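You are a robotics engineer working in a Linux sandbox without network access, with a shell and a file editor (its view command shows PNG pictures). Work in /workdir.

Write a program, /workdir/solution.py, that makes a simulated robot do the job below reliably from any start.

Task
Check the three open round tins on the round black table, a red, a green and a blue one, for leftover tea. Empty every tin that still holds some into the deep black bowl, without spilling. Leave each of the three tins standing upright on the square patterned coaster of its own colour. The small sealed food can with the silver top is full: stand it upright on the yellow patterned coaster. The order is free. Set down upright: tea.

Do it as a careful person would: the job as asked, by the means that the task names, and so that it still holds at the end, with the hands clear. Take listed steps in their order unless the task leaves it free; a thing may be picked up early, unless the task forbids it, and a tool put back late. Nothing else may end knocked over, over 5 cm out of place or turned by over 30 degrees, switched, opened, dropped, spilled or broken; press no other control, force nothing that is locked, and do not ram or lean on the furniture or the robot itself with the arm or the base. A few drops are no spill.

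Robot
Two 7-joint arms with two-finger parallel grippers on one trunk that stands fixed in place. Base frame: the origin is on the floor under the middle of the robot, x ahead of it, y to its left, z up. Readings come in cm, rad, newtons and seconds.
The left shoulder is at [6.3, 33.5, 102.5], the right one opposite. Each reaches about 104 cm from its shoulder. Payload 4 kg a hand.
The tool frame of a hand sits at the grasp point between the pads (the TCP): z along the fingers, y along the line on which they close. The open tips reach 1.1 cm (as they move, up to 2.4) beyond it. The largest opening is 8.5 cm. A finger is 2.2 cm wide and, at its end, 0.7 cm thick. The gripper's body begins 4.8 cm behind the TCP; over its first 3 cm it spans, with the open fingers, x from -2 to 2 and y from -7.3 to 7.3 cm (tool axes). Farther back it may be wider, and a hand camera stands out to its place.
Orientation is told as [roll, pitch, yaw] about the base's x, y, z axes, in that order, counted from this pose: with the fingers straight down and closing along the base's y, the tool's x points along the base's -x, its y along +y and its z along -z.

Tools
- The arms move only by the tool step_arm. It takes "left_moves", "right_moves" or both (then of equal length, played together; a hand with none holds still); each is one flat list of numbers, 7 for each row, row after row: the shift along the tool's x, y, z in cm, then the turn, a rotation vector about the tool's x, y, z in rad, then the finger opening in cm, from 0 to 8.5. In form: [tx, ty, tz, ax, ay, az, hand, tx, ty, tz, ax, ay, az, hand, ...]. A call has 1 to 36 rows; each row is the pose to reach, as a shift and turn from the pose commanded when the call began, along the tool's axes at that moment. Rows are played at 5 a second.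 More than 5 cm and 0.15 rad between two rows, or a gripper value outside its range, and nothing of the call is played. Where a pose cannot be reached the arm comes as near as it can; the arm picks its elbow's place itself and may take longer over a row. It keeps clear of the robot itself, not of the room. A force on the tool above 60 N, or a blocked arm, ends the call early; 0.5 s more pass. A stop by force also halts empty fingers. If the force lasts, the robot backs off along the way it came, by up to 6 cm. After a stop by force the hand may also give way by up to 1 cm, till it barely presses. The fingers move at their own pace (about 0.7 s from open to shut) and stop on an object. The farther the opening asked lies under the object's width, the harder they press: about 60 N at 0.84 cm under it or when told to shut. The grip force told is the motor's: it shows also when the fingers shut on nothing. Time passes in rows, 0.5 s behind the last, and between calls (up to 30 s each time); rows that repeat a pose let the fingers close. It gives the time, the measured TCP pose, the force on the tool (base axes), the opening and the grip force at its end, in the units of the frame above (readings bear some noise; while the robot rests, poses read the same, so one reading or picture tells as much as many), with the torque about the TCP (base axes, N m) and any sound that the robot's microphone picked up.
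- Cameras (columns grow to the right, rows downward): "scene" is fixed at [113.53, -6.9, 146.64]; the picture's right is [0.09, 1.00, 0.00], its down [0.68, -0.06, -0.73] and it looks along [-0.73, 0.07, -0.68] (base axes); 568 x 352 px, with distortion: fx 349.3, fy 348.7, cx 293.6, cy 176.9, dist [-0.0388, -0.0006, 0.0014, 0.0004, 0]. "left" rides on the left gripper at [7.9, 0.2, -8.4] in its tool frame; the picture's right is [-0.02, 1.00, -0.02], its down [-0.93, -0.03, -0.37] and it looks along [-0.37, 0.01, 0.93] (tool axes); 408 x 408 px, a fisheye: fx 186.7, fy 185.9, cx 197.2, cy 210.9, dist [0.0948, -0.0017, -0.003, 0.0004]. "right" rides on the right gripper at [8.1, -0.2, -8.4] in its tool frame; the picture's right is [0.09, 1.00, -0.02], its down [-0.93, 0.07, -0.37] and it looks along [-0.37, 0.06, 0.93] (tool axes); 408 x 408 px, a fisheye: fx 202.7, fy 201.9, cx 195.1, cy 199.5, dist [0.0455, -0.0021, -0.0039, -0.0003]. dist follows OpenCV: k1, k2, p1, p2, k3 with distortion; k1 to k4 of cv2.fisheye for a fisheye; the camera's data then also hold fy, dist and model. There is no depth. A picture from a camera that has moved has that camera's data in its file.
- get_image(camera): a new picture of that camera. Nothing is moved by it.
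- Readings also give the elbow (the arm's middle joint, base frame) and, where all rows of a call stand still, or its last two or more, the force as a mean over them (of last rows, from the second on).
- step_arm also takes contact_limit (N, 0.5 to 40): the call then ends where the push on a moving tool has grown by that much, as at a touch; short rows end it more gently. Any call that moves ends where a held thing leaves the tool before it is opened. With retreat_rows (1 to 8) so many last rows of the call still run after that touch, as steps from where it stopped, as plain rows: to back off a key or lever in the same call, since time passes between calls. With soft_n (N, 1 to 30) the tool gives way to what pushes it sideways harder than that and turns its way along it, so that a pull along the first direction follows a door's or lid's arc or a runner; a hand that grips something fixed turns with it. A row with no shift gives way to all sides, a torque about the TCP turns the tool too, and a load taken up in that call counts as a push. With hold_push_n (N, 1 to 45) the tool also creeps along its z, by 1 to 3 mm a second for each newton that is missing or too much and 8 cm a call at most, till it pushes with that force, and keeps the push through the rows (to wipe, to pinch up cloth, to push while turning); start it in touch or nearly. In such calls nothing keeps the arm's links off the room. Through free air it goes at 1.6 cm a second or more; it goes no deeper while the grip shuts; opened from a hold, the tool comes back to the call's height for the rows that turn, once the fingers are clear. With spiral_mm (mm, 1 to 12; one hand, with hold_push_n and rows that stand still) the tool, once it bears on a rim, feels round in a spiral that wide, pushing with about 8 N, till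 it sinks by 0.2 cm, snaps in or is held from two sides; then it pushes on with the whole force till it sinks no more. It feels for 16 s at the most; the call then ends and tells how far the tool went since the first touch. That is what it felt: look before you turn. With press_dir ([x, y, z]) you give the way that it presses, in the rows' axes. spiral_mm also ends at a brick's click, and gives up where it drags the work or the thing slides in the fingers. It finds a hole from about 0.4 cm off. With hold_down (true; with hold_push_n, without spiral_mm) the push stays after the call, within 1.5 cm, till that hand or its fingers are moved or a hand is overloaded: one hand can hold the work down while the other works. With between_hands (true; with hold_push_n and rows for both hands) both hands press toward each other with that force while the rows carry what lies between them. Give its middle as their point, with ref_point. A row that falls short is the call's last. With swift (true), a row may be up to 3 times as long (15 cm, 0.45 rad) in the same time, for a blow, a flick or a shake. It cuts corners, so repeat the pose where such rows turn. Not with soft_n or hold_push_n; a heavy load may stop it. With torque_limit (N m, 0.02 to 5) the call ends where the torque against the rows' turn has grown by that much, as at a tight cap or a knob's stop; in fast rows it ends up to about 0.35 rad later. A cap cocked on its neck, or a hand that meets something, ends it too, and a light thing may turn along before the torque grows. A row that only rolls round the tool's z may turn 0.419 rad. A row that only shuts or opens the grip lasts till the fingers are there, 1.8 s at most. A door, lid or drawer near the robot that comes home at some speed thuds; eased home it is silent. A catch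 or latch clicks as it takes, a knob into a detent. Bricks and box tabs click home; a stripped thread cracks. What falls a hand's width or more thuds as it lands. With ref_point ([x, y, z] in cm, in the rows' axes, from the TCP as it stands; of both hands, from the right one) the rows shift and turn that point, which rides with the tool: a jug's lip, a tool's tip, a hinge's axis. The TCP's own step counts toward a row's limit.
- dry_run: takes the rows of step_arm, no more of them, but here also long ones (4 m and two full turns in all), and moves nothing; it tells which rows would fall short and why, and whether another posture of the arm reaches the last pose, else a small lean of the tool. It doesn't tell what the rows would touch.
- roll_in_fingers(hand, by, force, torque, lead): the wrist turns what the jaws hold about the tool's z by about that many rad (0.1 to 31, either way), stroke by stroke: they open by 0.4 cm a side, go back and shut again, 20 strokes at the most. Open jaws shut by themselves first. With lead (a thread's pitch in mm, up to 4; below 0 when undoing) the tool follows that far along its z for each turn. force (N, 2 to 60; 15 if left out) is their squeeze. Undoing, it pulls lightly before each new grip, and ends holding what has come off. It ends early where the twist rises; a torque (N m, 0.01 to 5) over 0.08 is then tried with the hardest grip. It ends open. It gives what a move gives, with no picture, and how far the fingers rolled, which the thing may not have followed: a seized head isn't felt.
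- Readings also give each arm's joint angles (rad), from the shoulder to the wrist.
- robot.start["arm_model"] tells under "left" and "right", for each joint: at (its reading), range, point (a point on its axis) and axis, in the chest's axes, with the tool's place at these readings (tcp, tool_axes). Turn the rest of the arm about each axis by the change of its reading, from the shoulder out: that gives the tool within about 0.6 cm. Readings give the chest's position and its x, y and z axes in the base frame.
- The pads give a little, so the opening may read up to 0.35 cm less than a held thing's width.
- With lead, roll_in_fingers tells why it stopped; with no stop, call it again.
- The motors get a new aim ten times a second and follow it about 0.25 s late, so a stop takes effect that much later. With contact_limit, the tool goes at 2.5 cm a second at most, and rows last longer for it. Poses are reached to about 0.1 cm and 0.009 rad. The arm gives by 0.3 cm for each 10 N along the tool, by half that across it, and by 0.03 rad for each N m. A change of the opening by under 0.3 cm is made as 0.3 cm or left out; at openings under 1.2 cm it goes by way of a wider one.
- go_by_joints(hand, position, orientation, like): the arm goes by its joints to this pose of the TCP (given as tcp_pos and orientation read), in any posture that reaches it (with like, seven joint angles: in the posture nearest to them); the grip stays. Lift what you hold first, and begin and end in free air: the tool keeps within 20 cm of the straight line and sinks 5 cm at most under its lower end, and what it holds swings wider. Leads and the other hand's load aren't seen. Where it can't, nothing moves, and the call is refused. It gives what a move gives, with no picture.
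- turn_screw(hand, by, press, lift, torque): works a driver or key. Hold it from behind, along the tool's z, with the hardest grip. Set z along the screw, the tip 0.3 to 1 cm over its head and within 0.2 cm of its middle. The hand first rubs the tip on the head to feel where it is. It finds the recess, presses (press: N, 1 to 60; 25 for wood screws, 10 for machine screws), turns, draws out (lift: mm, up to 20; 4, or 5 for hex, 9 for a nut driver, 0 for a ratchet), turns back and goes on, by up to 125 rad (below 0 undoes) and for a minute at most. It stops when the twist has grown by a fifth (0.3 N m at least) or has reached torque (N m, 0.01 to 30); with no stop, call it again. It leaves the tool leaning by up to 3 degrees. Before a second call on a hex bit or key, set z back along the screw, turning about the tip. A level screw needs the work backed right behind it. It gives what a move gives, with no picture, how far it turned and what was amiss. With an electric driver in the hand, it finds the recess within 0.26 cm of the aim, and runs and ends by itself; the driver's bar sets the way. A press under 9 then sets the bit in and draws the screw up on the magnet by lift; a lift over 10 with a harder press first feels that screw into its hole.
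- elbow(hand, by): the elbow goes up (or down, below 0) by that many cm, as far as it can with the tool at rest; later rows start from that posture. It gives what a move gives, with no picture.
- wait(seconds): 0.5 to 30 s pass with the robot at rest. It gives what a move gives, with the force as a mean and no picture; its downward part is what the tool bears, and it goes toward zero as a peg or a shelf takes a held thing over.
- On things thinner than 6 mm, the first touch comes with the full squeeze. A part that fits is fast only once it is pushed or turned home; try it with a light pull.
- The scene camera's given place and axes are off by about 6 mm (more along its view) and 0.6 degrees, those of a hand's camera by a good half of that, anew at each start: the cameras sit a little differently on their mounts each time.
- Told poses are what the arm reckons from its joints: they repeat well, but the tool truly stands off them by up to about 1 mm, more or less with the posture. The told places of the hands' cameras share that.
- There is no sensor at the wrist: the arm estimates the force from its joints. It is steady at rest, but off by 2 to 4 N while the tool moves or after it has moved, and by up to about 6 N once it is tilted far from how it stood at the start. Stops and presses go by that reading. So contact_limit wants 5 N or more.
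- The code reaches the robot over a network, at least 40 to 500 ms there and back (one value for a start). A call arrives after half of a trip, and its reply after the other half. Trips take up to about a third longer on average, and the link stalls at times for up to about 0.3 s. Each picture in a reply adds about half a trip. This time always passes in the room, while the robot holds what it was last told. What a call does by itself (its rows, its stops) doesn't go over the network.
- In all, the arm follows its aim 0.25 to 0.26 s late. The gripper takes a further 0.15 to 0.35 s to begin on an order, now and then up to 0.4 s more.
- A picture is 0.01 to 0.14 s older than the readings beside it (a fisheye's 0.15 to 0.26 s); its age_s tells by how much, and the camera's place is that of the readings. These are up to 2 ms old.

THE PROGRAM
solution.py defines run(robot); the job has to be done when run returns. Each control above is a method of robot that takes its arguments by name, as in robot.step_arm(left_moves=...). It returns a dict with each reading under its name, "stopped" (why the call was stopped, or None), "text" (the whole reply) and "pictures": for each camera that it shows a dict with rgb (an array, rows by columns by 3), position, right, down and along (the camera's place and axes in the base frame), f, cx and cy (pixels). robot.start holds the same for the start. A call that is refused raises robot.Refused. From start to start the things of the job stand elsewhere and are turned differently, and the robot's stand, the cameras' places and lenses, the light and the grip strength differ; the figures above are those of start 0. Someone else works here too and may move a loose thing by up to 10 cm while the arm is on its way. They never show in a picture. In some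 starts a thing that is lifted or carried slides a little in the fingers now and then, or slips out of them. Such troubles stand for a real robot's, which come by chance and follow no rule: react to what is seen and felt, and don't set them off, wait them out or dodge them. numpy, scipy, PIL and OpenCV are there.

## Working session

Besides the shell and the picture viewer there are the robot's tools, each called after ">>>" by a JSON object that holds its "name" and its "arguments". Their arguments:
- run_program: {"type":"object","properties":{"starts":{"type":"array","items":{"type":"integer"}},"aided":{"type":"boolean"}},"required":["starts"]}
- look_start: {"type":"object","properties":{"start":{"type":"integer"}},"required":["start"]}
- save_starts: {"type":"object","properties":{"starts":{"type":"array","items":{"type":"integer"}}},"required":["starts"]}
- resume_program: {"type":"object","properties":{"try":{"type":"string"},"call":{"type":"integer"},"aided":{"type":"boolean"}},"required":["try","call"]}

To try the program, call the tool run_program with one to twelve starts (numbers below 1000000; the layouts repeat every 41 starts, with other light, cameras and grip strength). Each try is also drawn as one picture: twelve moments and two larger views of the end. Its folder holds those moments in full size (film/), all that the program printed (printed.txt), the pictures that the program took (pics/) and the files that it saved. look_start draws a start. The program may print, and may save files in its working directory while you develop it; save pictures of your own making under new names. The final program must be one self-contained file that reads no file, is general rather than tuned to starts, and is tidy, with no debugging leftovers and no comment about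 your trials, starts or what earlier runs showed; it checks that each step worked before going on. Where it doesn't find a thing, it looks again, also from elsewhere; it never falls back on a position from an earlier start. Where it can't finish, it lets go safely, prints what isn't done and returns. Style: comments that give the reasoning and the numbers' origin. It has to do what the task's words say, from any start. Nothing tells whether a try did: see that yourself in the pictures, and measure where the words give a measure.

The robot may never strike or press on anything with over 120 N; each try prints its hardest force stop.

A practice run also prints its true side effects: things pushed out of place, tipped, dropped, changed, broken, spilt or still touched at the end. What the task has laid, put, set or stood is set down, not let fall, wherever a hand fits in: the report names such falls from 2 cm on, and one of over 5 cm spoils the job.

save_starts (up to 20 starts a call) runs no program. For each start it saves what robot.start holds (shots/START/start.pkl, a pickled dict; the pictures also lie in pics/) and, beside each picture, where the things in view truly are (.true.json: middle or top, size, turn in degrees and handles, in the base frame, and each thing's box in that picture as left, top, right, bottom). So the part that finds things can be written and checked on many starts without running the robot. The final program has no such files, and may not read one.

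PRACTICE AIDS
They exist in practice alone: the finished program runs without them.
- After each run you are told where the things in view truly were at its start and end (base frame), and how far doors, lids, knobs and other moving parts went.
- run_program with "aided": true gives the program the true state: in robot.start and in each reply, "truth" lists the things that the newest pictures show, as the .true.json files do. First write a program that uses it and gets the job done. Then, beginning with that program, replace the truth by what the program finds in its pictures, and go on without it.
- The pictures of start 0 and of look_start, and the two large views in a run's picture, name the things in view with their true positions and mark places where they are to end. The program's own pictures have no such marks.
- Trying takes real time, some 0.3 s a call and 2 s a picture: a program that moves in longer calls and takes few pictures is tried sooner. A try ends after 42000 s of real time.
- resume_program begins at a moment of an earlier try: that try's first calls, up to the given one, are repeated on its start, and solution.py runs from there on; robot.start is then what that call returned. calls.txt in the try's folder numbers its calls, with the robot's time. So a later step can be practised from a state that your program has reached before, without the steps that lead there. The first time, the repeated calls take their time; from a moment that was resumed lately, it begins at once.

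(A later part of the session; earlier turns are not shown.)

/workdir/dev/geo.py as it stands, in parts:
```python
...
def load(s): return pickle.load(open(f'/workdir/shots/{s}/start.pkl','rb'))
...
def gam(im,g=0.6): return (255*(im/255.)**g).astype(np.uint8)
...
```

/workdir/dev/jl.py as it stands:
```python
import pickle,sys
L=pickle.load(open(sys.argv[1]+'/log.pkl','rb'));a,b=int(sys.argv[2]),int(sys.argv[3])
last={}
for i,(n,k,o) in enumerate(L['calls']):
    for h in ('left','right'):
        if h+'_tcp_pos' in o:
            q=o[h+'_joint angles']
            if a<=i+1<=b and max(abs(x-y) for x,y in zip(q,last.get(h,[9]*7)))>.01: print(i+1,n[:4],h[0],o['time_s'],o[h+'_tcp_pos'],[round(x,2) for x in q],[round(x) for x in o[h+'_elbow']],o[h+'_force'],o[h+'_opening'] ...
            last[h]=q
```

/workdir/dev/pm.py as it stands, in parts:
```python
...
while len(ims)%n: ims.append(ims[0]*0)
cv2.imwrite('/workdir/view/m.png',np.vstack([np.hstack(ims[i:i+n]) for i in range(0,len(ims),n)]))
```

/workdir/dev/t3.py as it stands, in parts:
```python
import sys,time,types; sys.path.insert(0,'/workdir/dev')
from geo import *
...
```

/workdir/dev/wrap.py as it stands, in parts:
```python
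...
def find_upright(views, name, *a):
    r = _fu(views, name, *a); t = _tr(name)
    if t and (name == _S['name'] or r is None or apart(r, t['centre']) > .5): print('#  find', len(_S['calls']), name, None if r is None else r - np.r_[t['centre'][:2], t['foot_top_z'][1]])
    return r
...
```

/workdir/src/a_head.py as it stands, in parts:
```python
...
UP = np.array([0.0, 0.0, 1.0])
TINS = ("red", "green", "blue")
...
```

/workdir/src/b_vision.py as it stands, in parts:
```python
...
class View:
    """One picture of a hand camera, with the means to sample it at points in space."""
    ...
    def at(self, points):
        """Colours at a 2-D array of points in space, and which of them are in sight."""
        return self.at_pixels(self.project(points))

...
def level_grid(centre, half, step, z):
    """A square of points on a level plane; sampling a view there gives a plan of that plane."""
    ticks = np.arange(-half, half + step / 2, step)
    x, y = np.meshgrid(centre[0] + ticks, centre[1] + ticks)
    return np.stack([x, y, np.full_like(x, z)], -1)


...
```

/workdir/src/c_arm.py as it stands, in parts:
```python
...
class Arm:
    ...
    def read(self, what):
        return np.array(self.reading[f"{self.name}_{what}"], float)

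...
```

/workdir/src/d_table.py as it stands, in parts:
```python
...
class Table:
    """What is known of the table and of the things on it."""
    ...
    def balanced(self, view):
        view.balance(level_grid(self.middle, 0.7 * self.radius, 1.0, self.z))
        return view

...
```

>>> {"name": "run_program", "arguments": {"starts": [3,5,9,10,11,16,17,18], "aided": true}}

```text
start 3: the program ran to its end; ended at 327 s after 215 calls; force stops 0; side effects: none; picture: runs/005_start3/film.png
truly, at the start (base frame, cm): thyme tea caddy middle [58.2, -11.5, 78.0], turned 93.0 degrees; deep bowl middle [50.8, 8.0, 78.5], turned 157.0 degrees; carpet-pattern coaster middle [68.4, 11.9, 73.2], turned -84.0 degrees; green tea caddy middle [44.2, -12.3, 78.0], turned 93.0 degrees; carpet-pattern coaster middle [59.1, 22.2, 73.2], turned -92.0 degrees; black tea caddy middle [41.2, 22.6, 78.0], turned 93.0 degrees; carpet-pattern coaster middle [68.4, -1.2, 73.2], turned 109.0 degrees; can of vegetables middle [32.9, 10.6, 77.1], turned -28.0 degrees; carpet-pattern coaster middle [32.7, -3.2, 73.2], turned -83.0 degrees
truly, at the end (base frame, cm): thyme tea caddy middle [68.5, 11.9, 78.4], turned 95.0 degrees; deep bowl middle [50.8, 8.0, 78.5], turned 157.0 degrees; carpet-pattern coaster middle [68.4, 11.9, 73.2], turned -84.0 degrees; green tea caddy middle [59.3, 22.3, 78.4], turned 41.0 degrees; carpet-pattern coaster middle [59.1, 22.2, 73.2], turned -92.0 degrees; black tea caddy middle [68.5, -1.2, 78.4], turned 103.0 degrees; carpet-pattern coaster middle [68.4, -1.2, 73.2], turned 109.0 degrees; can of vegetables middle [32.6, -3.2, 77.5], turned -28.0 degrees; carpet-pattern coaster middle [32.7, -3.2, 73.2], turned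 -83.0 degrees; black side table middle [50.4, 3.1, 36.6], turned 93.0 degrees
truly, parts that move: sink cupboard left door turns from 0 (shut) to 100 (open) degrees: 0 at the start, 0 to 0 on the way, 0 at the end
2 blue [0.13 0.16 0.27]
#  find 76 blue [0.03 0.14 0.24]
None
#  held 82 133.2 [-1.31  0.07  2.21] tilt 0 z 80.6 open 7.56 75.0
#  held 86 136.3 [-1.32  0.09  2.24] tilt 0 z 82.0 open 7.56 75.3
#  held 90 140.2 [-1.32  0.03  2.21] tilt 0 z 95.2 open 7.56 75.0
#  held 94 145.4 [-1.34  0.04  2.24] tilt 0 z 95.1 open 7.56 75.2
dict_keys(['red', 'blue', 'green'])
#  held 100 151.6 [-1.38  0.11  2.25] tilt 0 z 84.0 open 7.56 75.2
stopped in row 22 (right hand): the force on the tool changed by as much as was asked; the commanded pose now lies on the row's line, as far along as the tool got [ 0.06 -0.    0.06  0.    0.  ]
#  find 106 blue [ 0.04  0.17 -0.05]
green 0.61 right [99.26 20.  ]
#  find 109 green [0.22 0.03 0.1 ]
#  find 113 green [ 0.21 -0.03  0.03]
None
#  held 119 182.5 [-0.81 -0.1   2.47] tilt 0 z 80.6 open 7.39 75.8
#  held 123 185.4 [-0.82 -0.1   2.51] tilt 0 z 82.0 open 7.39 75.1
#  held 127 189.3 [-0.74 -0.06  2.49] tilt 0 z 95.1 open 7.39 74.9
#  held 131 193.7 [-0.82 -0.1   2.56] tilt 0 z 93.9 open 7.39 75.8
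#  held 137 210.3 [-0.75 -0.12  2.5 ] tilt 110 z 96.6 open 7.39 74.4
#  held 144 223.3 [-0.78  0.03  2.48] tilt 0 z 95.1 open 7.39 74.6
#  held 148 227.0 [-0.88  0.04  2.5 ] tilt 0 z 95.2 open 7.39 74.2
dict_keys(['red', 'green'])
#  held 154 233.1 [-0.83  0.01  2.49] tilt 0 z 84.0 open 7.39 74.6
stopped in row 20 (right hand): the force on the tool changed by as much as was asked; the commanded pose now lies on the row's line, as far along as the tool got [ 0.02  0.05  0.13 -0.   -0.  ]
#  find 160 green [-0.23  0.08 -0.07]
red 0.2 left [-100.64   30.  ]
#  find 164 red [ 0.16 -0.07  0.21]
#  find 168 red [ 0.22 -0.02  0.22]
None
#  held 174 264.3 [-1.31 -0.02  2.24] tilt 0 z 80.6 open 7.56 76.6
#  held 178 267.3 [-1.37 -0.03  2.28] tilt 0 z 82.0 open 7.56 77.1
#  held 182 271.2 [-1.28  0.03  2.24] tilt 0 z 95.1 open 7.56 75.8
#  held 186 276.6 [-1.3   0.04  2.27] tilt 0 z 93.9 open 7.56 76.6
#  held 192 293.4 [-1.32 -0.01  2.28] tilt 110 z 95.1 open 7.56 75.2
#  held 199 306.2 [-1.3  -0.02  2.32] tilt 0 z 95.2 open 7.56 75.4
#  held 203 310.6 [-1.31 -0.02  2.27] tilt 0 z 95.1 open 7.56 75.4
dict_keys(['red'])
#  held 209 316.6 [-1.3  -0.02  2.27] tilt 0 z 84.0 open 7.56 75.8
stopped in row 21 (left hand): the force on the tool changed by as much as was asked; the commanded pose now lies on the row's line, as far along as the tool got [ 0.05 -0.04  0.07  0.   -0.  ]
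#  find 215 red [ 0.16  0.08 -0.25]
#  left elbow max rel 32.2 views 50

start 5: the program crashed; ended at 147 s after 77 calls; force stops 0; side effects: none; picture: runs/005_start5/film.png
truly, at the start (base frame, cm): thyme tea caddy middle [67.7, -8.1, 77.5], turned 95.0 degrees; deep bowl middle [56.9, 11.3, 78.1], turned 126.0 degrees; carpet-pattern coaster middle [76.4, 16.1, 72.8], turned 108.0 degrees; green tea caddy middle [53.8, -9.4, 77.5], turned 95.0 degrees; carpet-pattern coaster middle [77.4, 2.4, 72.8], turned -95.0 degrees; black tea caddy middle [49.5, 25.3, 77.5], turned 95.0 degrees; carpet-pattern coaster middle [42.0, -1.0, 72.8], turned -112.0 degrees; can of vegetables middle [40.2, 12.1, 76.6], turned 21.0 degrees; carpet-pattern coaster middle [67.7, 25.8, 72.8], turned -106.0 degrees
truly, at the end (base frame, cm): thyme tea caddy middle [67.7, -8.1, 77.5], turned 95.0 degrees; deep bowl middle [56.9, 11.3, 78.1], turned 126.0 degrees; carpet-pattern coaster middle [76.4, 16.1, 72.8], turned 108.0 degrees; green tea caddy middle [53.8, -9.4, 77.5], turned 95.0 degrees; carpet-pattern coaster middle [77.4, 2.4, 72.8], turned -95.0 degrees; black tea caddy middle [53.9, 28.0, 77.5], turned 96.0 degrees; carpet-pattern coaster middle [42.0, -1.0, 72.8], turned -112.0 degrees; can of vegetables middle [67.7, 25.8, 77.1], turned -84.0 degrees; carpet-pattern coaster middle [67.7, 25.8, 72.8], turned -106.0 degrees; black side table middle [59.3, 6.2, 36.2], turned 95.0 degrees
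truly, parts that move: sink cupboard left door turns from 0 (shut) to 100 (open) degrees: 0 at the start, 0 to 0 on the way, 0 at the end
#  cal z 72.45 [72.5, 83.6] [59.12  6.25 72.45] 28.0 [array([-0.1 ,  0.66,  0.56,  0.07, -0.04,  0.02]), array([ 0.43, -0.09, -0.88,  0.09, -0.11,  0.15])]
can 0.18 left [28.04 10.  ]
#  find 36 can [0.09 0.   0.28]
#  find 40 can [0.04 0.05 0.2 ]
None
#  held 46 105.0 [-0.24 -0.03  1.47] tilt 0 z 78.1 open 6.76 51.1
#  held 50 108.5 [-0.3  -0.08  1.42] tilt 0 z 79.6 open 6.76 51.1
#  held 54 113.3 [-0.25 -0.09  1.39] tilt 0 z 94.4 open 6.76 51.2
#  held 58 119.3 [-0.29  0.05  1.47] tilt 0 z 94.4 open 6.76 50.8
dict_keys(['red', 'yellow'])
#  held 64 126.8 [-0.23  0.07  1.41] tilt 0 z 81.5 open 6.76 51.0
stopped in row 21 (left hand): the force on the tool changed by as much as was asked; the commanded pose now lies on the row's line, as far along as the tool got [-0.01  0.03  0.02  0.   -0.  ]
#  find 70 can [-0.01  0.16 -0.16]
blue 0.13 left [-50.54  15.  ]
#  find 73 blue [0.14 0.18 0.06]
#  find 77 blue None
#  left elbow max rel 39.7 views 22
Traceback (most recent call last):
  File "solution.py", line 886, in run
    try: _run(_Rb(robot))
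         ~~~~^^^^^^^^^^^^
  File "solution.py", line 827, in run
    job.handle(name)
    ~~~~~~~~~~^^^^^^
  File "solution.py", line 870, in _hh
    return _h(self, name, *a)
  File "solution.py", line 783, in handle
    pose = hold.pose_for(np.r_[table.tops[name][:2], table.z + SIZE[name][1]], pose[3])
                               ~~~~~~~~~~~~~~~~^^^^
TypeError: 'NoneType' object is not subscriptable

start 9: the program crashed; ended at 77 s after 32 calls; force stops 0; side effects: none; picture: runs/005_start9/film.png
truly, at the start (base frame, cm): thyme tea caddy middle [69.3, -12.9, 77.3], turned 95.0 degrees; deep bowl middle [61.8, 4.4, 77.8], turned -4.0 degrees; carpet-pattern coaster middle [79.4, -2.3, 72.5], turned 87.0 degrees; green tea caddy middle [55.3, -14.1, 77.3], turned 95.0 degrees; carpet-pattern coaster middle [78.1, 10.4, 72.5], turned -80.0 degrees; black tea caddy middle [51.3, 20.7, 77.3], turned 95.0 degrees; carpet-pattern coaster middle [43.3, -5.4, 72.5], turned -99.0 degrees; can of vegetables middle [41.1, 8.4, 76.4], turned -85.0 degrees; carpet-pattern coaster middle [69.7, 21.2, 72.5], turned 76.0 degrees
truly, at the end (base frame, cm): thyme tea caddy middle [69.3, -12.9, 77.3], turned 95.0 degrees; deep bowl middle [61.8, 4.4, 77.8], turned -4.0 degrees; carpet-pattern coaster middle [79.4, -2.3, 72.5], turned 87.0 degrees; green tea caddy middle [55.3, -14.1, 77.3], turned 95.0 degrees; carpet-pattern coaster middle [78.1, 10.4, 72.5], turned -80.0 degrees; black tea caddy middle [51.3, 20.7, 77.3], turned 95.0 degrees; carpet-pattern coaster middle [43.3, -5.4, 72.5], turned -99.0 degrees; can of vegetables middle [41.1, 8.4, 76.4], turned -85.0 degrees; carpet-pattern coaster middle [69.7, 21.2, 72.5], turned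 76.0 degrees; black side table middle [61.0, 1.4, 36.0], turned 95.0 degrees
#  cal z 72.28 [72.3, 83.3] [60.94  1.56 72.28] 28.0 [array([ 0.38,  0.21,  0.14, -0.06, -0.35, -0.04]), array([-0.11,  0.08, -0.57,  0.09, -0.08,  0.35])]
#  find 32 can None
#  left elbow max rel 32.5 views 12
Traceback (most recent call last):
  File "solution.py", line 886, in run
    try: _run(_Rb(robot))
         ~~~~^^^^^^^^^^^^
  File "solution.py", line 827, in run
    job.handle(name)
    ~~~~~~~~~~^^^^^^
  File "solution.py", line 870, in _hh
    return _h(self, name, *a)
  File "solution.py", line 772, in handle
    cost, arm, pose = plan_grasp(table, self.arms, name, goal, pour)
                      ~~~~~~~~~~^^^^^^^^^^^^^^^^^^^^^^^^^^^^^^^^^^^^
  File "solution.py", line 721, in plan_grasp
    picks, costs = stance_costs(table, arm, hold, table.tops[name])
                   ~~~~~~~~~~~~^^^^^^^^^^^^^^^^^^^^^^^^^^^^^^^^^^^^
  File "solution.py", line 663, in stance_costs
    poses = np.array([hold.pose_for(top, arm.bearing(top) + turn) for turn in TURNS])
                                         ~~~~~~~~~~~^^^^^
  File "solution.py", line 553, in bearing
    return np.arctan2(place[1] - self.shoulder[1], place[0] - self.shoulder[0])
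                      ~~~~~^^^
TypeError: 'NoneType' object is not subscriptable

start 10: the program ran to its end; ended at 115 s after 56 calls; force stops 0; side effects: none; picture: runs/005_start10/film.png
truly, at the start (base frame, cm): thyme tea caddy middle [52.5, -26.1, 78.1], turned 83.0 degrees; deep bowl middle [47.0, -7.8, 78.7], turned -127.0 degrees; carpet-pattern coaster middle [59.2, 7.2, 73.4], turned -90.0 degrees; green tea caddy middle [38.6, -24.4, 78.1], turned 83.0 degrees; carpet-pattern coaster middle [29.0, -12.7, 73.4], turned 74.0 degrees; black tea caddy middle [41.7, 10.4, 78.1], turned 83.0 degrees; carpet-pattern coaster middle [66.6, -4.2, 73.4], turned -131.0 degrees; can of vegetables middle [30.2, 2.0, 77.2], turned -60.0 degrees; carpet-pattern coaster middle [64.4, -16.9, 73.4], turned -122.0 degrees
truly, at the end (base frame, cm): thyme tea caddy middle [52.5, -26.1, 78.1], turned 83.0 degrees; deep bowl middle [47.0, -7.8, 78.7], turned -127.0 degrees; carpet-pattern coaster middle [59.2, 7.2, 73.4], turned -90.0 degrees; green tea caddy middle [38.6, -24.5, 78.1], turned 83.0 degrees; carpet-pattern coaster middle [29.0, -12.7, 73.4], turned 74.0 degrees; black tea caddy middle [41.7, 10.4, 78.1], turned 83.0 degrees; carpet-pattern coaster middle [66.6, -4.3, 73.4], turned -131.0 degrees; can of vegetables middle [30.0, 2.7, 77.2], turned -61.0 degrees; carpet-pattern coaster middle [64.4, -16.9, 73.4], turned -122.0 degrees; black side table middle [47.3, -10.4, 36.8], turned 83.0 degrees
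#  cal z 73.21 [73.1, 84.2] [ 47.44 -10.56  73.21] 28.0 [array([-0.23,  0.17, -0.11, -0.  , -0.15,  0.2 ]), array([ 0.28,  0.23,  0.18,  0.29, -0.03,  0.04])]
can 0.06 right [-4.75 20.  ]
#  find 35 can [ 0.12 -0.01  0.41]
#  find 39 can [0.14 0.02 0.32]
None
#  held 45 103.6 [-0.69 -0.    1.48] tilt 0 z 78.8 open 6.81 75.7
#  held 49 107.7 [-0.66  0.03  1.44] tilt 0 z 80.3 open 6.81 76.1
# 51 110.7 step_arm ['stopped in row 6 (right hand): the held thing left the tool; the commanded pose is now the measured one']
TROUBLE stopped in row 6 (right hand): the held thing left the tool; the commanded pose is now the measured one
#  held 55 114.1 [-4.18 -0.62 10.36] tilt 0 z 88.4 open 0.0 55.2
#  left elbow max rel 43.7 views 18

start 11: the program ran to its end; ended at 319 s after 216 calls; force stops 0; side effects: none; picture: runs/005_start11/film.png
truly, at the start (base frame, cm): thyme tea caddy middle [71.9, -19.5, 76.7], turned 91.0 degrees; deep bowl middle [63.7, -2.0, 77.3], turned 86.0 degrees; carpet-pattern coaster middle [74.3, 15.0, 72.0], turned -98.0 degrees; green tea caddy middle [58.0, -19.9, 76.7], turned 91.0 degrees; carpet-pattern coaster middle [82.5, -9.7, 72.0], turned -86.0 degrees; black tea caddy middle [56.1, 15.1, 76.7], turned 91.0 degrees; carpet-pattern coaster middle [81.9, 3.9, 72.0], turned -81.0 degrees; can of vegetables middle [46.4, 2.5, 75.8], turned 109.0 degrees; carpet-pattern coaster middle [46.9, -10.4, 72.0], turned -95.0 degrees
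truly, at the end (base frame, cm): thyme tea caddy middle [74.5, 15.2, 77.2], turned 75.0 degrees; deep bowl middle [63.7, -2.0, 77.3], turned 86.0 degrees; carpet-pattern coaster middle [74.4, 15.1, 72.0], turned -98.0 degrees; green tea caddy middle [82.5, -9.8, 77.2], turned 44.0 degrees; carpet-pattern coaster middle [82.5, -9.7, 72.0], turned -86.0 degrees; black tea caddy middle [81.9, 3.9, 77.2], turned 60.0 degrees; carpet-pattern coaster middle [81.9, 3.9, 72.0], turned -81.0 degrees; can of vegetables middle [46.9, -10.5, 76.3], turned 110.0 degrees; carpet-pattern coaster middle [47.0, -10.4, 72.0], turned -95.0 degrees; black side table middle [64.6, -4.7, 35.4], turned 91.0 degrees
truly, parts that move: sink cupboard left door turns from 0 (shut) to 100 (open) degrees: 0 at the start, 0 to 0 on the way, 0 at the end
9.9 30. ]
#  find 73 blue [-0.02  0.13  0.13]
#  find 77 blue [-0.03  0.05  0.08]
None
#  held 83 136.1 [-1.2   0.05  2.12] tilt 0 z 79.2 open 7.52 85.4
#  held 87 138.9 [-1.2   0.05  2.15] tilt 0 z 80.7 open 7.52 85.7
#  held 91 142.8 [-1.16  0.05  2.15] tilt 0 z 93.7 open 7.52 85.2
#  held 95 146.8 [-1.22  0.06  2.15] tilt 0 z 93.8 open 7.52 85.5
dict_keys(['green', 'blue'])
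#  held 101 152.8 [-1.2   0.05  2.17] tilt 0 z 82.7 open 7.52 85.0
stopped in row 22 (left hand): the force on the tool changed by as much as was asked; the commanded pose now lies on the row's line, as far along as the tool got [ 0.05 -0.03  0.04  0.    0.  ]
#  find 107 blue [ 0.05  0.12 -0.31]
green 0.22 right [64.9 30. ]
#  find 111 green [-0.12 -0.03  0.19]
#  find 115 green [0.05 0.11 0.3 ]
None
#  held 121 183.6 [-1.34 -0.    1.95] tilt 0 z 79.2 open 7.49 85.3
#  held 125 186.4 [-1.39  0.    2.02] tilt 0 z 80.6 open 7.49 85.5
#  held 129 190.2 [-1.38  0.01  2.01] tilt 0 z 93.7 open 7.49 84.6
#  held 133 194.1 [-1.32 -0.06  2.03] tilt 0 z 92.7 open 7.49 85.6
#  held 139 210.5 [-1.28 -0.01  2.04] tilt 110 z 93.9 open 7.49 84.3
#  held 146 223.2 [-1.42  0.    2.02] tilt 0 z 93.8 open 7.49 84.1
#  held 150 226.8 [-1.35  0.05  2.02] tilt 0 z 93.8 open 7.49 84.0
dict_keys(['red'])
#  held 156 232.8 [-1.35  0.04  2.07] tilt 0 z 82.7 open 7.49 84.2
stopped in row 22 (right hand): the force on the tool changed by as much as was asked; the commanded pose now lies on the row's line, as far along as the tool got [ 0.08 -0.03 -0.02  0.    0.  ]
#  find 162 green [ 0.03 -0.05 -0.21]
red 0.37 right [41.72 35.  ]
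#  find 165 red [-0.21 -0.07  0.18]
#  find 169 red [-0.03 -0.2   0.16]
None
#  held 175 259.0 [-1.23  0.02  2.03] tilt 0 z 79.2 open 7.55 86.1
#  held 179 261.8 [-1.33  0.05  2.07] tilt 0 z 80.7 open 7.55 85.4
#  held 183 265.6 [-1.29  0.08  2.03] tilt 0 z 93.8 open 7.55 86.5
#  held 187 269.9 [-1.32 -0.02  2.08] tilt 0 z 92.8 open 7.55 85.9
#  held 193 286.4 [-1.23 -0.04  2.05] tilt 110 z 93.0 open 7.55 85.3
#  held 200 299.1 [-1.26  0.06  2.09] tilt 0 z 93.7 open 7.55 85.1
#  held 204 302.9 [-1.31  0.1   2.08] tilt 0 z 93.8 open 7.55 84.6
dict_keys([])
#  held 210 308.7 [-1.24  0.04  2.05] tilt 0 z 82.7 open 7.55 84.9
stopped in row 23 (right hand): the force on the tool changed by as much as was asked; the commanded pose now lies on the row's line, as far along as the tool got [ 0.05  0.04 -0.01  0.    0.  ]
#  find 216 red [-0.11  0.05 -0.45]
#  left elbow max rel 37.8 views 50

start 16: the program ran to its end; ended at 248 s after 140 calls; force stops 0; side effects: caddy5 is still touched; picture: runs/005_start16/film.png
truly, at the start (base frame, cm): thyme tea caddy middle [54.7, -3.7, 77.8], turned 96.0 degrees; deep bowl middle [46.7, 14.1, 78.3], turned 48.0 degrees; carpet-pattern coaster middle [64.3, 7.7, 73.0], turned 96.0 degrees; green tea caddy middle [40.8, -5.1, 77.8], turned 96.0 degrees; carpet-pattern coaster middle [63.6, 20.7, 73.0], turned -85.0 degrees; black tea caddy middle [36.3, 29.7, 77.8], turned 96.0 degrees; carpet-pattern coaster middle [28.6, 4.2, 73.0], turned -85.0 degrees; can of vegetables middle [27.7, 16.5, 76.9], turned -65.0 degrees; carpet-pattern coaster middle [53.9, 30.3, 73.0], turned -65.0 degrees
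truly, at the end (base frame, cm): thyme tea caddy middle [54.7, -3.7, 77.8], turned 96.0 degrees; deep bowl middle [46.7, 14.1, 78.3], turned 48.0 degrees; carpet-pattern coaster middle [64.3, 7.7, 73.0], turned 96.0 degrees; green tea caddy middle [42.5, 11.2, 91.0], turned 118.0 degrees; carpet-pattern coaster middle [63.6, 20.7, 73.0], turned -85.0 degrees; black tea caddy middle [28.5, 4.2, 78.2], turned 90.0 degrees; carpet-pattern coaster middle [28.6, 4.2, 73.0], turned -85.0 degrees; can of vegetables middle [53.9, 30.4, 77.3], turned -22.0 degrees; carpet-pattern coaster middle [53.9, 30.3, 73.0], turned -65.0 degrees; black side table middle [46.3, 10.6, 36.4], turned 96.0 degrees
truly, parts that move: sink cupboard left door turns from 0 (shut) to 100 (open) degrees: 0 at the start, 0 to 0 on the way, 0 at the end
72.74] 28.0 [array([ 0.03,  0.3 ,  0.2 , -0.14, -0.14, -0.01]), array([ 0.51,  0.13, -0.21,  0.18, -0.19, -0.35])]
can 0.97 left [-147.28   10.  ]
#  find 36 can [-0.11 -0.01  0.31]
#  find 40 can [-0.1  -0.02  0.27]
None
#  held 46 111.0 [-0.34 -0.05  1.43] tilt 0 z 78.4 open 6.73 54.7
#  held 50 114.6 [-0.38 -0.04  1.5 ] tilt 0 z 79.8 open 6.73 54.5
#  held 54 119.5 [-0.27  0.01  1.43] tilt 0 z 94.8 open 6.73 55.0
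#  held 58 126.0 [-0.24  0.01  1.5 ] tilt 0 z 94.7 open 6.73 54.8
dict_keys(['green', 'yellow'])
#  held 64 133.3 [-0.29 -0.04  1.44] tilt 0 z 81.9 open 6.73 54.9
stopped in row 20 (left hand): the force on the tool changed by as much as was asked; the commanded pose now lies on the row's line, as far along as the tool got [ 0.01  0.02  0.01 -0.    0.  ]
#  find 70 can [ 0.02  0.2  -0.12]
blue 0.05 right [14.76 25.  ]
#  find 74 blue [-0.03  0.15 -0.01]
#  find 78 blue [-0.02  0.07 -0.  ]
None
#  held 84 171.1 [-0.95  0.09  2.15] tilt 0 z 80.2 open 7.49 54.7
#  held 88 174.8 [-0.94  0.08  2.18] tilt 0 z 81.6 open 7.49 55.3
#  held 92 179.5 [-1.03  0.11  2.23] tilt 0 z 94.8 open 7.49 54.7
#  held 96 185.4 [-1.    0.05  2.17] tilt 0 z 94.7 open 7.49 55.1
dict_keys(['blue'])
#  held 102 192.6 [-0.99  0.07  2.22] tilt 0 z 83.6 open 7.49 54.9
stopped in row 19 (right hand): the force on the tool changed by as much as was asked; the commanded pose now lies on the row's line, as far along as the tool got [ 0.02 -0.03  0.03 -0.    0.  ]
#  find 108 blue [-0.09  0.17 -0.16]
green 0.3 left [12.56 30.  ]
#  find 112 green [-0.14  0.23 -0.01]
#  find 116 green [-0.15  0.22 -0.05]
None
#  held 120 228.2 [-1.06  0.03  2.12] tilt 0 z 80.2 open 7.52 55.1
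#  held 124 231.9 [-1.14  0.05  2.16] tilt 0 z 81.6 open 7.52 54.6
#  held 128 236.7 [-1.05  0.1   2.16] tilt 0 z 94.7 open 7.52 54.6
#  held 132 241.8 [-1.09  0.05  2.18] tilt 0 z 93.4 open 7.52 54.9
# 133 241.8 dry_run ['left hand would fall short: row 25, 26, 27, 28, 29, 30, 31, 32, 33, 34, 35, 36 (row 25: joint 7 at its end (1 is at the shoulder); short by 0.3 cm and 0.07 rad; another posture of the arm reaches the last pose)']
# 135 243.6 dry_run ['left hand would fall short: row 25, 26, 27, 28, 29, 30, 31, 32, 33, 34, 35, 36 (row 25: joint 7 at its end (1 is at the shoulder); short by 0.3 cm and 0.07 rad; another posture of the arm reaches the last pose)']
TROUBLE the left arm can't reach [49. 15. 95.]
#  held 137 245.1 [-1.09  0.05  2.18] tilt 0 z 93.4 open 7.52 55.3
#  left elbow max rel 31.6 views 36

start 17: the program crashed; ended at 136 s after 77 calls; force stops 0; side effects: none; picture: runs/005_start17/film.png
truly, at the start (base frame, cm): thyme tea caddy middle [68.8, -10.4, 76.8], turned 90.0 degrees; deep bowl middle [63.2, 8.3, 77.4], turned 156.0 degrees; carpet-pattern coaster middle [43.4, -0.1, 72.1], turned -73.0 degrees; green tea caddy middle [54.8, -10.5, 76.8], turned 90.0 degrees; carpet-pattern coaster middle [80.3, -0.5, 72.1], turned -108.0 degrees; black tea caddy middle [53.7, 24.5, 76.8], turned 90.0 degrees; carpet-pattern coaster middle [71.9, 23.6, 72.1], turned 97.0 degrees; can of vegetables middle [43.0, 13.0, 75.9], turned 49.0 degrees; carpet-pattern coaster middle [79.4, 12.5, 72.1], turned -81.0 degrees
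truly, at the end (base frame, cm): thyme tea caddy middle [68.8, -10.4, 76.8], turned 90.0 degrees; deep bowl middle [63.2, 8.3, 77.4], turned 156.0 degrees; carpet-pattern coaster middle [43.4, -0.1, 72.1], turned -73.0 degrees; green tea caddy middle [54.8, -10.5, 76.8], turned 90.0 degrees; carpet-pattern coaster middle [80.3, -0.5, 72.1], turned -108.0 degrees; black tea caddy middle [59.4, 22.8, 76.8], turned 90.0 degrees; carpet-pattern coaster middle [71.9, 23.6, 72.1], turned 97.0 degrees; can of vegetables middle [79.3, 12.5, 76.4], turned 2.0 degrees; carpet-pattern coaster middle [79.5, 12.4, 72.1], turned -81.0 degrees; black side table middle [61.8, 4.6, 35.5], turned 90.0 degrees
truly, parts that move: sink cupboard left door turns from 0 (shut) to 100 (open) degrees: 0 at the start, 0 to 0 on the way, 0 at the end
#  cal z 71.82 [71.8, 82.9] [62.    4.56 71.82] 28.0 [array([-0.1 , -0.04, -0.14,  0.19,  0.1 , -0.17]), array([-0.1 ,  0.16,  0.39,  0.03, -0.51,  0.14])]
can 1.74 left [31.02 15.  ]
#  find 36 can [0.12 0.19 0.45]
#  find 40 can [0.1  0.2  0.38]
None
#  held 46 98.3 [-0.57  0.09  1.46] tilt 0 z 77.5 open 6.79 33.1
#  held 50 101.4 [-0.57  0.12  1.39] tilt 0 z 78.9 open 6.79 33.1
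#  held 54 105.6 [-0.54  0.04  1.44] tilt 0 z 93.8 open 6.79 33.3
#  held 58 110.7 [-0.49  0.01  1.4 ] tilt 0 z 93.8 open 6.79 33.7
dict_keys(['green', 'yellow'])
#  held 64 117.0 [-0.51  0.11  1.42] tilt 0 z 80.9 open 6.79 33.7
stopped in row 21 (left hand): the force on the tool changed by as much as was asked; the commanded pose now lies on the row's line, as far along as the tool got [ 0.02  0.    0.    0.   -0.  ]
#  find 70 can [ 0.18 -0.01  0.08]
blue 0.11 left [19.62 15.  ]
#  find 73 blue [0.05 0.43 0.01]
#  find 77 blue None
#  left elbow max rel 29.7 views 22
Traceback (most recent call last):
  File "solution.py", line 886, in run
    try: _run(_Rb(robot))
         ~~~~^^^^^^^^^^^^
  File "solution.py", line 827, in run
    job.handle(name)
    ~~~~~~~~~~^^^^^^
  File "solution.py", line 870, in _hh
    return _h(self, name, *a)
  File "solution.py", line 783, in handle
    pose = hold.pose_for(np.r_[table.tops[name][:2], table.z + SIZE[name][1]], pose[3])
                               ~~~~~~~~~~~~~~~~^^^^
TypeError: 'NoneType' object is not subscriptable

start 18: the program ran to its end; ended at 344 s after 216 calls; force stops 0; side effects: none; picture: runs/005_start18/film.png
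truly, at the start (base frame, cm): thyme tea caddy middle [71.3, -18.8, 76.3], turned 92.0 degrees; deep bowl middle [63.8, -1.1, 76.8], turned -177.0 degrees; carpet-pattern coaster middle [72.6, 15.3, 71.5], turned 91.0 degrees; green tea caddy middle [57.3, -19.4, 76.3], turned 92.0 degrees; carpet-pattern coaster middle [81.1, 4.5, 71.5], turned -95.0 degrees; black tea caddy middle [54.8, 15.5, 76.3], turned 92.0 degrees; carpet-pattern coaster middle [82.3, -8.1, 71.5], turned 115.0 degrees; can of vegetables middle [44.7, 3.9, 75.4], turned 2.0 degrees; carpet-pattern coaster middle [46.3, -9.9, 71.5], turned -91.0 degrees
truly, at the end (base frame, cm): thyme tea caddy middle [72.6, 15.4, 76.8], turned 47.0 degrees; deep bowl middle [63.8, -1.1, 76.8], turned -177.0 degrees; carpet-pattern coaster middle [72.6, 15.4, 71.5], turned 91.0 degrees; green tea caddy middle [81.2, 4.5, 76.8], turned 147.0 degrees; carpet-pattern coaster middle [81.0, 4.5, 71.5], turned -95.0 degrees; black tea caddy middle [82.5, -7.9, 76.8], turned 92.0 degrees; carpet-pattern coaster middle [82.3, -8.1, 71.5], turned 115.0 degrees; can of vegetables middle [46.2, -9.9, 75.9], turned 3.0 degrees; carpet-pattern coaster middle [46.3, -9.9, 71.5], turned -91.0 degrees; black side table middle [63.7, -4.1, 35.0], turned 92.0 degrees
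truly, parts that move: sink cupboard left door turns from 0 (shut) to 100 (open) degrees: 0 at the start, 0 to 0 on the way, 0 at the end
.55 30.  ]
#  find 72 blue [0.01 0.18 0.07]
#  find 76 blue [-0.    0.14 -0.02]
None
#  held 82 147.4 [-1.18  0.01  2.04] tilt 0 z 78.7 open 7.36 53.6
#  held 86 150.5 [-1.19  0.07  2.11] tilt 0 z 80.1 open 7.36 53.9
#  held 90 154.6 [-1.2   0.05  2.1 ] tilt 0 z 93.2 open 7.36 54.0
#  held 94 159.9 [-0.95  0.03  2.2 ] tilt 0 z 93.3 open 7.25 47.8
dict_keys(['green', 'red'])
#  held 100 166.3 [-1.01  0.04  2.22] tilt 0 z 82.1 open 7.25 47.6
stopped in row 21 (right hand): the force on the tool changed by as much as was asked; the commanded pose now lies on the row's line, as far along as the tool got [0.04 0.04 0.04 0.   0.01]
#  find 106 blue [-0.09  0.14 -0.42]
green 1.09 left [-75.78  25.  ]
#  find 110 green [-0.04  0.23  0.18]
#  find 114 green [-0.    0.22  0.08]
None
#  held 120 196.4 [-0.81  0.03  2.25] tilt 0 z 78.7 open 7.57 53.5
#  held 124 199.4 [-0.84  0.04  2.25] tilt 0 z 80.1 open 7.57 53.5
#  held 128 203.6 [-0.81 -0.01  2.29] tilt 0 z 93.2 open 7.57 53.4
#  held 132 208.7 [-0.78 -0.01  2.23] tilt 0 z 92.0 open 7.57 53.7
#  held 138 225.8 [-0.85  0.03  2.29] tilt 110 z 94.1 open 7.57 52.9
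#  held 145 238.9 [-0.75 -0.03  2.24] tilt 0 z 93.2 open 7.57 52.8
#  held 149 242.8 [-0.77 -0.02  2.24] tilt 0 z 93.2 open 7.57 52.4
dict_keys(['green'])
#  held 155 249.3 [-0.79  0.    2.23] tilt 0 z 82.2 open 7.57 53.4
stopped in row 21 (left hand): the force on the tool changed by as much as was asked; the commanded pose now lies on the row's line, as far along as the tool got [ 0.05 -0.01  0.04  0.    0.  ]
#  find 161 green [-0.23  0.18 -0.2 ]
red 0.56 right [72.61 30.  ]
#  find 165 red [-0.08  0.31  0.05]
#  find 169 red [-0.03  0.21  0.02]
None
#  held 175 280.7 [-1.36  0.02  1.93] tilt 0 z 78.6 open 7.59 53.9
#  held 179 283.8 [-1.35  0.02  1.91] tilt 0 z 80.1 open 7.59 54.3
#  held 183 288.0 [-1.31 -0.02  1.93] tilt 0 z 93.2 open 7.59 53.7
#  held 187 292.4 [-1.32 -0.02  1.96] tilt 0 z 92.0 open 7.59 54.1
#  held 193 309.2 [-1.39  0.02  1.98] tilt 110 z 93.2 open 7.59 53.4
#  held 200 322.3 [-1.27  0.06  1.94] tilt 0 z 93.2 open 7.59 52.8
#  held 204 326.4 [-1.33  0.01  1.98] tilt 0 z 93.2 open 7.59 53.2
dict_keys(['red'])
#  held 210 332.7 [-1.33  0.04  1.94] tilt 0 z 82.2 open 7.59 53.1
stopped in row 22 (right hand): the force on the tool changed by as much as was asked; the commanded pose now lies on the row's line, as far along as the tool got [0.08 0.05 0.01 0.   0.  ]
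#  find 216 red [-0.14  0.01 -0.57]
#  left elbow max rel 39.6 views 50
```

```bash
cd /workdir; cat > dev/ds.py <<'E'
import sys,time,types,glob; sys.path.insert(0,'/workdir/dev')
from geo import *
exec(''.join(open(f).read() for f in sorted(glob.glob('/workdir/src/[a-z]_*.py'))))
np.set_printoptions(precision=2,suppress=True,linewidth=200)
NM = {'red': 'thyme tea caddy', 'green': 'green tea caddy', 'blue': 'black tea caddy', 'can': 'can of vegetables', 'bowl': 'deep bowl'}
def loadrun(d):
    L=pickle.load(open(d+'/log.pkl','rb'));c=L['cal']
    tb=Table.__new__(Table);tb.z,tb.middle,tb.radius=c['z'],c['middle'],c['radius'];tb.coasters={};tb.tops={}
    vs=[]
    for r in L['views']:
        p=dict(r['pic'],rgb=cv2.imdecode(r['png'],1))
        v=tb.balanced(View(p,c['err'][r['hand']],r['tcp'],r['axes'],r['opening']));v.r=r
        v.T={n:t for n in NM for t in (r['truth'] or []) if t['name']==NM[n]}
        v.top={n:np.r_[t['centre'][:2],t['foot_top_z'][1]] for n,t in v.T.items()}
        vs.append(v)
    return tb,vs,L
def sheet(ims,n,f='/workdir/view/m.png'):
    ims=list(ims)
    while len(ims)%n: ims.append(ims[0]*0)
    cv2.imwrite(f,np.vstack([np.hstack(ims[i:i+n]) for i in range(0,len(ims),n)])[:,:,::-1])
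def show(rgb,txt='',g=.7):
    im=np.ascontiguousarray(gam(rgb.clip(0,255),g));cv2.putText(im,txt,(2,11),0,.4,(255,255,0),1);return im
E
python3 - <<'E'
exec(open('/workdir/dev/ds.py').read())
ims=[]
for s in (3,9,10,11,16,18):
    tb,vs,L=loadrun(f'runs/005_start{s}')
    for k,n in ((3,'can'),(10,'can'),(3,'green'),(5,'green'),(8,'green'),(11,'green'),(5,'red'),(8,'red'),(3,'blue'),(10,'blue')):
        v=vs[k];ims.append(show(v.at(level_grid(vs[0].top[n],7,.1,vs[0].top[n][2]))[0],f'{s} {k}'))
    o=f'{s}'
    for n in TINS:
      for vv in (vs[2:7],vs[7:12]):
        c=[]
        for v in vv:
            t=vs[0].top[n];u=v.eye-t;u[2]=0;u/=np.linalg.norm(u)
            rgb,seen=v.at(np.array([[t+3.8*u-UP*d for d in (1.5,2,2.5)]]));c+=list(rgb[seen])
        c=np.median(c,0);o+=f' {n} {c.round()} h{np.degrees(np.arctan2((c[1]-c[2])*.866,c[0]-(c[1]+c[2])/2))%360:.0f}'
    print(o,[round(float(np.median(v.at(level_grid(tb.middle,19,1,tb.z))[0]))) for v in vs[2:12:2]])
sheet(ims,10)
E
python3 dev/jl.py runs/005_start16 108 140; python3 dev/jl.py runs/005_start10 28 140
```

```text
3 red [40. 14.  9.] h8 red [39. 14. 10.] h8 green [23. 33. 25.] h135 green [22. 34. 26.] h136 blue [32. 45. 69.] h220 blue [34. 46. 71.] h220 [38, 49, 43, 44, 39]
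9 red [38. 12.  9.] h5 red [31.  9.  8.] h1 green [25. 37. 28.] h134 green [18. 29. 20.] h131 blue [43. 62. 88.] h215 blue [35. 53. 80.] h217 [38, 47, 45, 35, 40]
10 red [25.  8.  5.] h9 red [31.  9.  5.] h8 green [13. 22. 17.] h142 green [17. 28. 21.] h142 blue [28. 39. 60.] h221 blue [34. 48. 75.] h220 [33, 33, 34, 35, 37]
11 red [27.  9.  7.] h6 red [30.  8.  4.] h8 green [17. 26. 19.] h137 green [16. 26. 19.] h141 blue [35. 47. 69.] h219 blue [33. 46. 74.] h221 [34, 35, 37, 39, 34]
16 red [36. 11. 10.] h2 red [32.  8.  7.] h2 green [19. 29. 22.] h135 green [16. 27. 20.] h142 blue [32. 49. 71.] h214 blue [30. 45. 74.] h220 [42, 39, 38, 41, 35]
18 red [27.  8.  3.] h10 red [28.  7.  5.] h4 green [13. 22. 16.] h138 green [15. 25. 17.] h130 blue [33. 45. 67.] h219 blue [30. 45. 72.] h219 [29, 32, 30, 29, 31]
109 go_b r 209.1 [68.31, -29.45, 140.47] [0.07, 0.22, 0.05, 0.86, -0.05, 1.1, 0.04] [15, -33, 143] [0.1, 3.6, -2.7] 8.47
110 go_b l 215.2 [40.74, -4.98, 94.7] [1.15, 0.5, 0.04, 1.68, 0.63, 0.94, -1.71] [15, 15, 140] [0.2, 1.1, 0.5] 8.51
114 step l 218.9 [40.62, -4.92, 87.72] [1.16, 0.6, 0.05, 1.77, 0.72, 0.78, -1.86] [16, 11, 137] [-0.6, 1.3, 0.3] 8.51
117 step l 224.7 [40.64, -4.93, 80.14] [1.22, 0.75, 0.13, 1.82, 0.8, 0.61, -2.02] [16, 6, 133] [0.6, -0.5, 0.9] 8.51
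122 step l 230.7 [40.59, -4.87, 81.67] [1.21, 0.71, 0.12, 1.82, 0.78, 0.63, -1.99] [16, 7, 134] [0.5, 0.4, -3.4] 7.52
126 step l 235.4 [40.61, -4.83, 94.74] [1.15, 0.49, 0.03, 1.69, 0.63, 0.93, -1.72] [15, 15, 140] [0.4, 1.4, -3.8] 7.52
130 step l 240.5 [42.33, 11.16, 93.41] [1.04, 0.38, 0.17, 1.94, 0.62, 0.89, -1.9] [14, 20, 142] [0.7, 0.6, -1.4] 7.52
30 go_b r 79.1 [40.54, -2.71, 103.04] [0.9, 0.39, 0.02, 1.46, 0.27, 1.33, -1.74] [16, -21, 142] [-2.0, 0.3, 0.2] 8.52
33 go_b r 87.1 [30.26, 1.87, 95.26] [1.2, 0.31, -0.01, 1.88, 0.44, 0.9, -1.55] [11, -21, 143] [-1.3, 3.0, -0.5] 8.52
37 step r 91.2 [30.29, 2.04, 88.2] [1.23, 0.43, 0.03, 1.98, 0.52, 0.7, -1.68] [12, -17, 141] [-2.0, 0.2, 1.3] 8.52
42 step r 100.2 [30.34, 2.03, 78.8] [1.31, 0.64, 0.15, 2.06, 0.64, 0.42, -1.86] [13, -9, 136] [-2.7, -0.4, 1.3] 8.52
47 step r 106.4 [30.34, 2.03, 80.3] [1.3, 0.6, 0.13, 2.06, 0.62, 0.46, -1.83] [13, -10, 137] [-2.8, 0.3, -3.6] 6.81
51 step r 110.7 [30.29, 2.05, 88.34] [1.24, 0.42, 0.04, 1.98, 0.51, 0.69, -1.67] [12, -17, 141] [-2.3, 0.2, 0.0] 1.95
```

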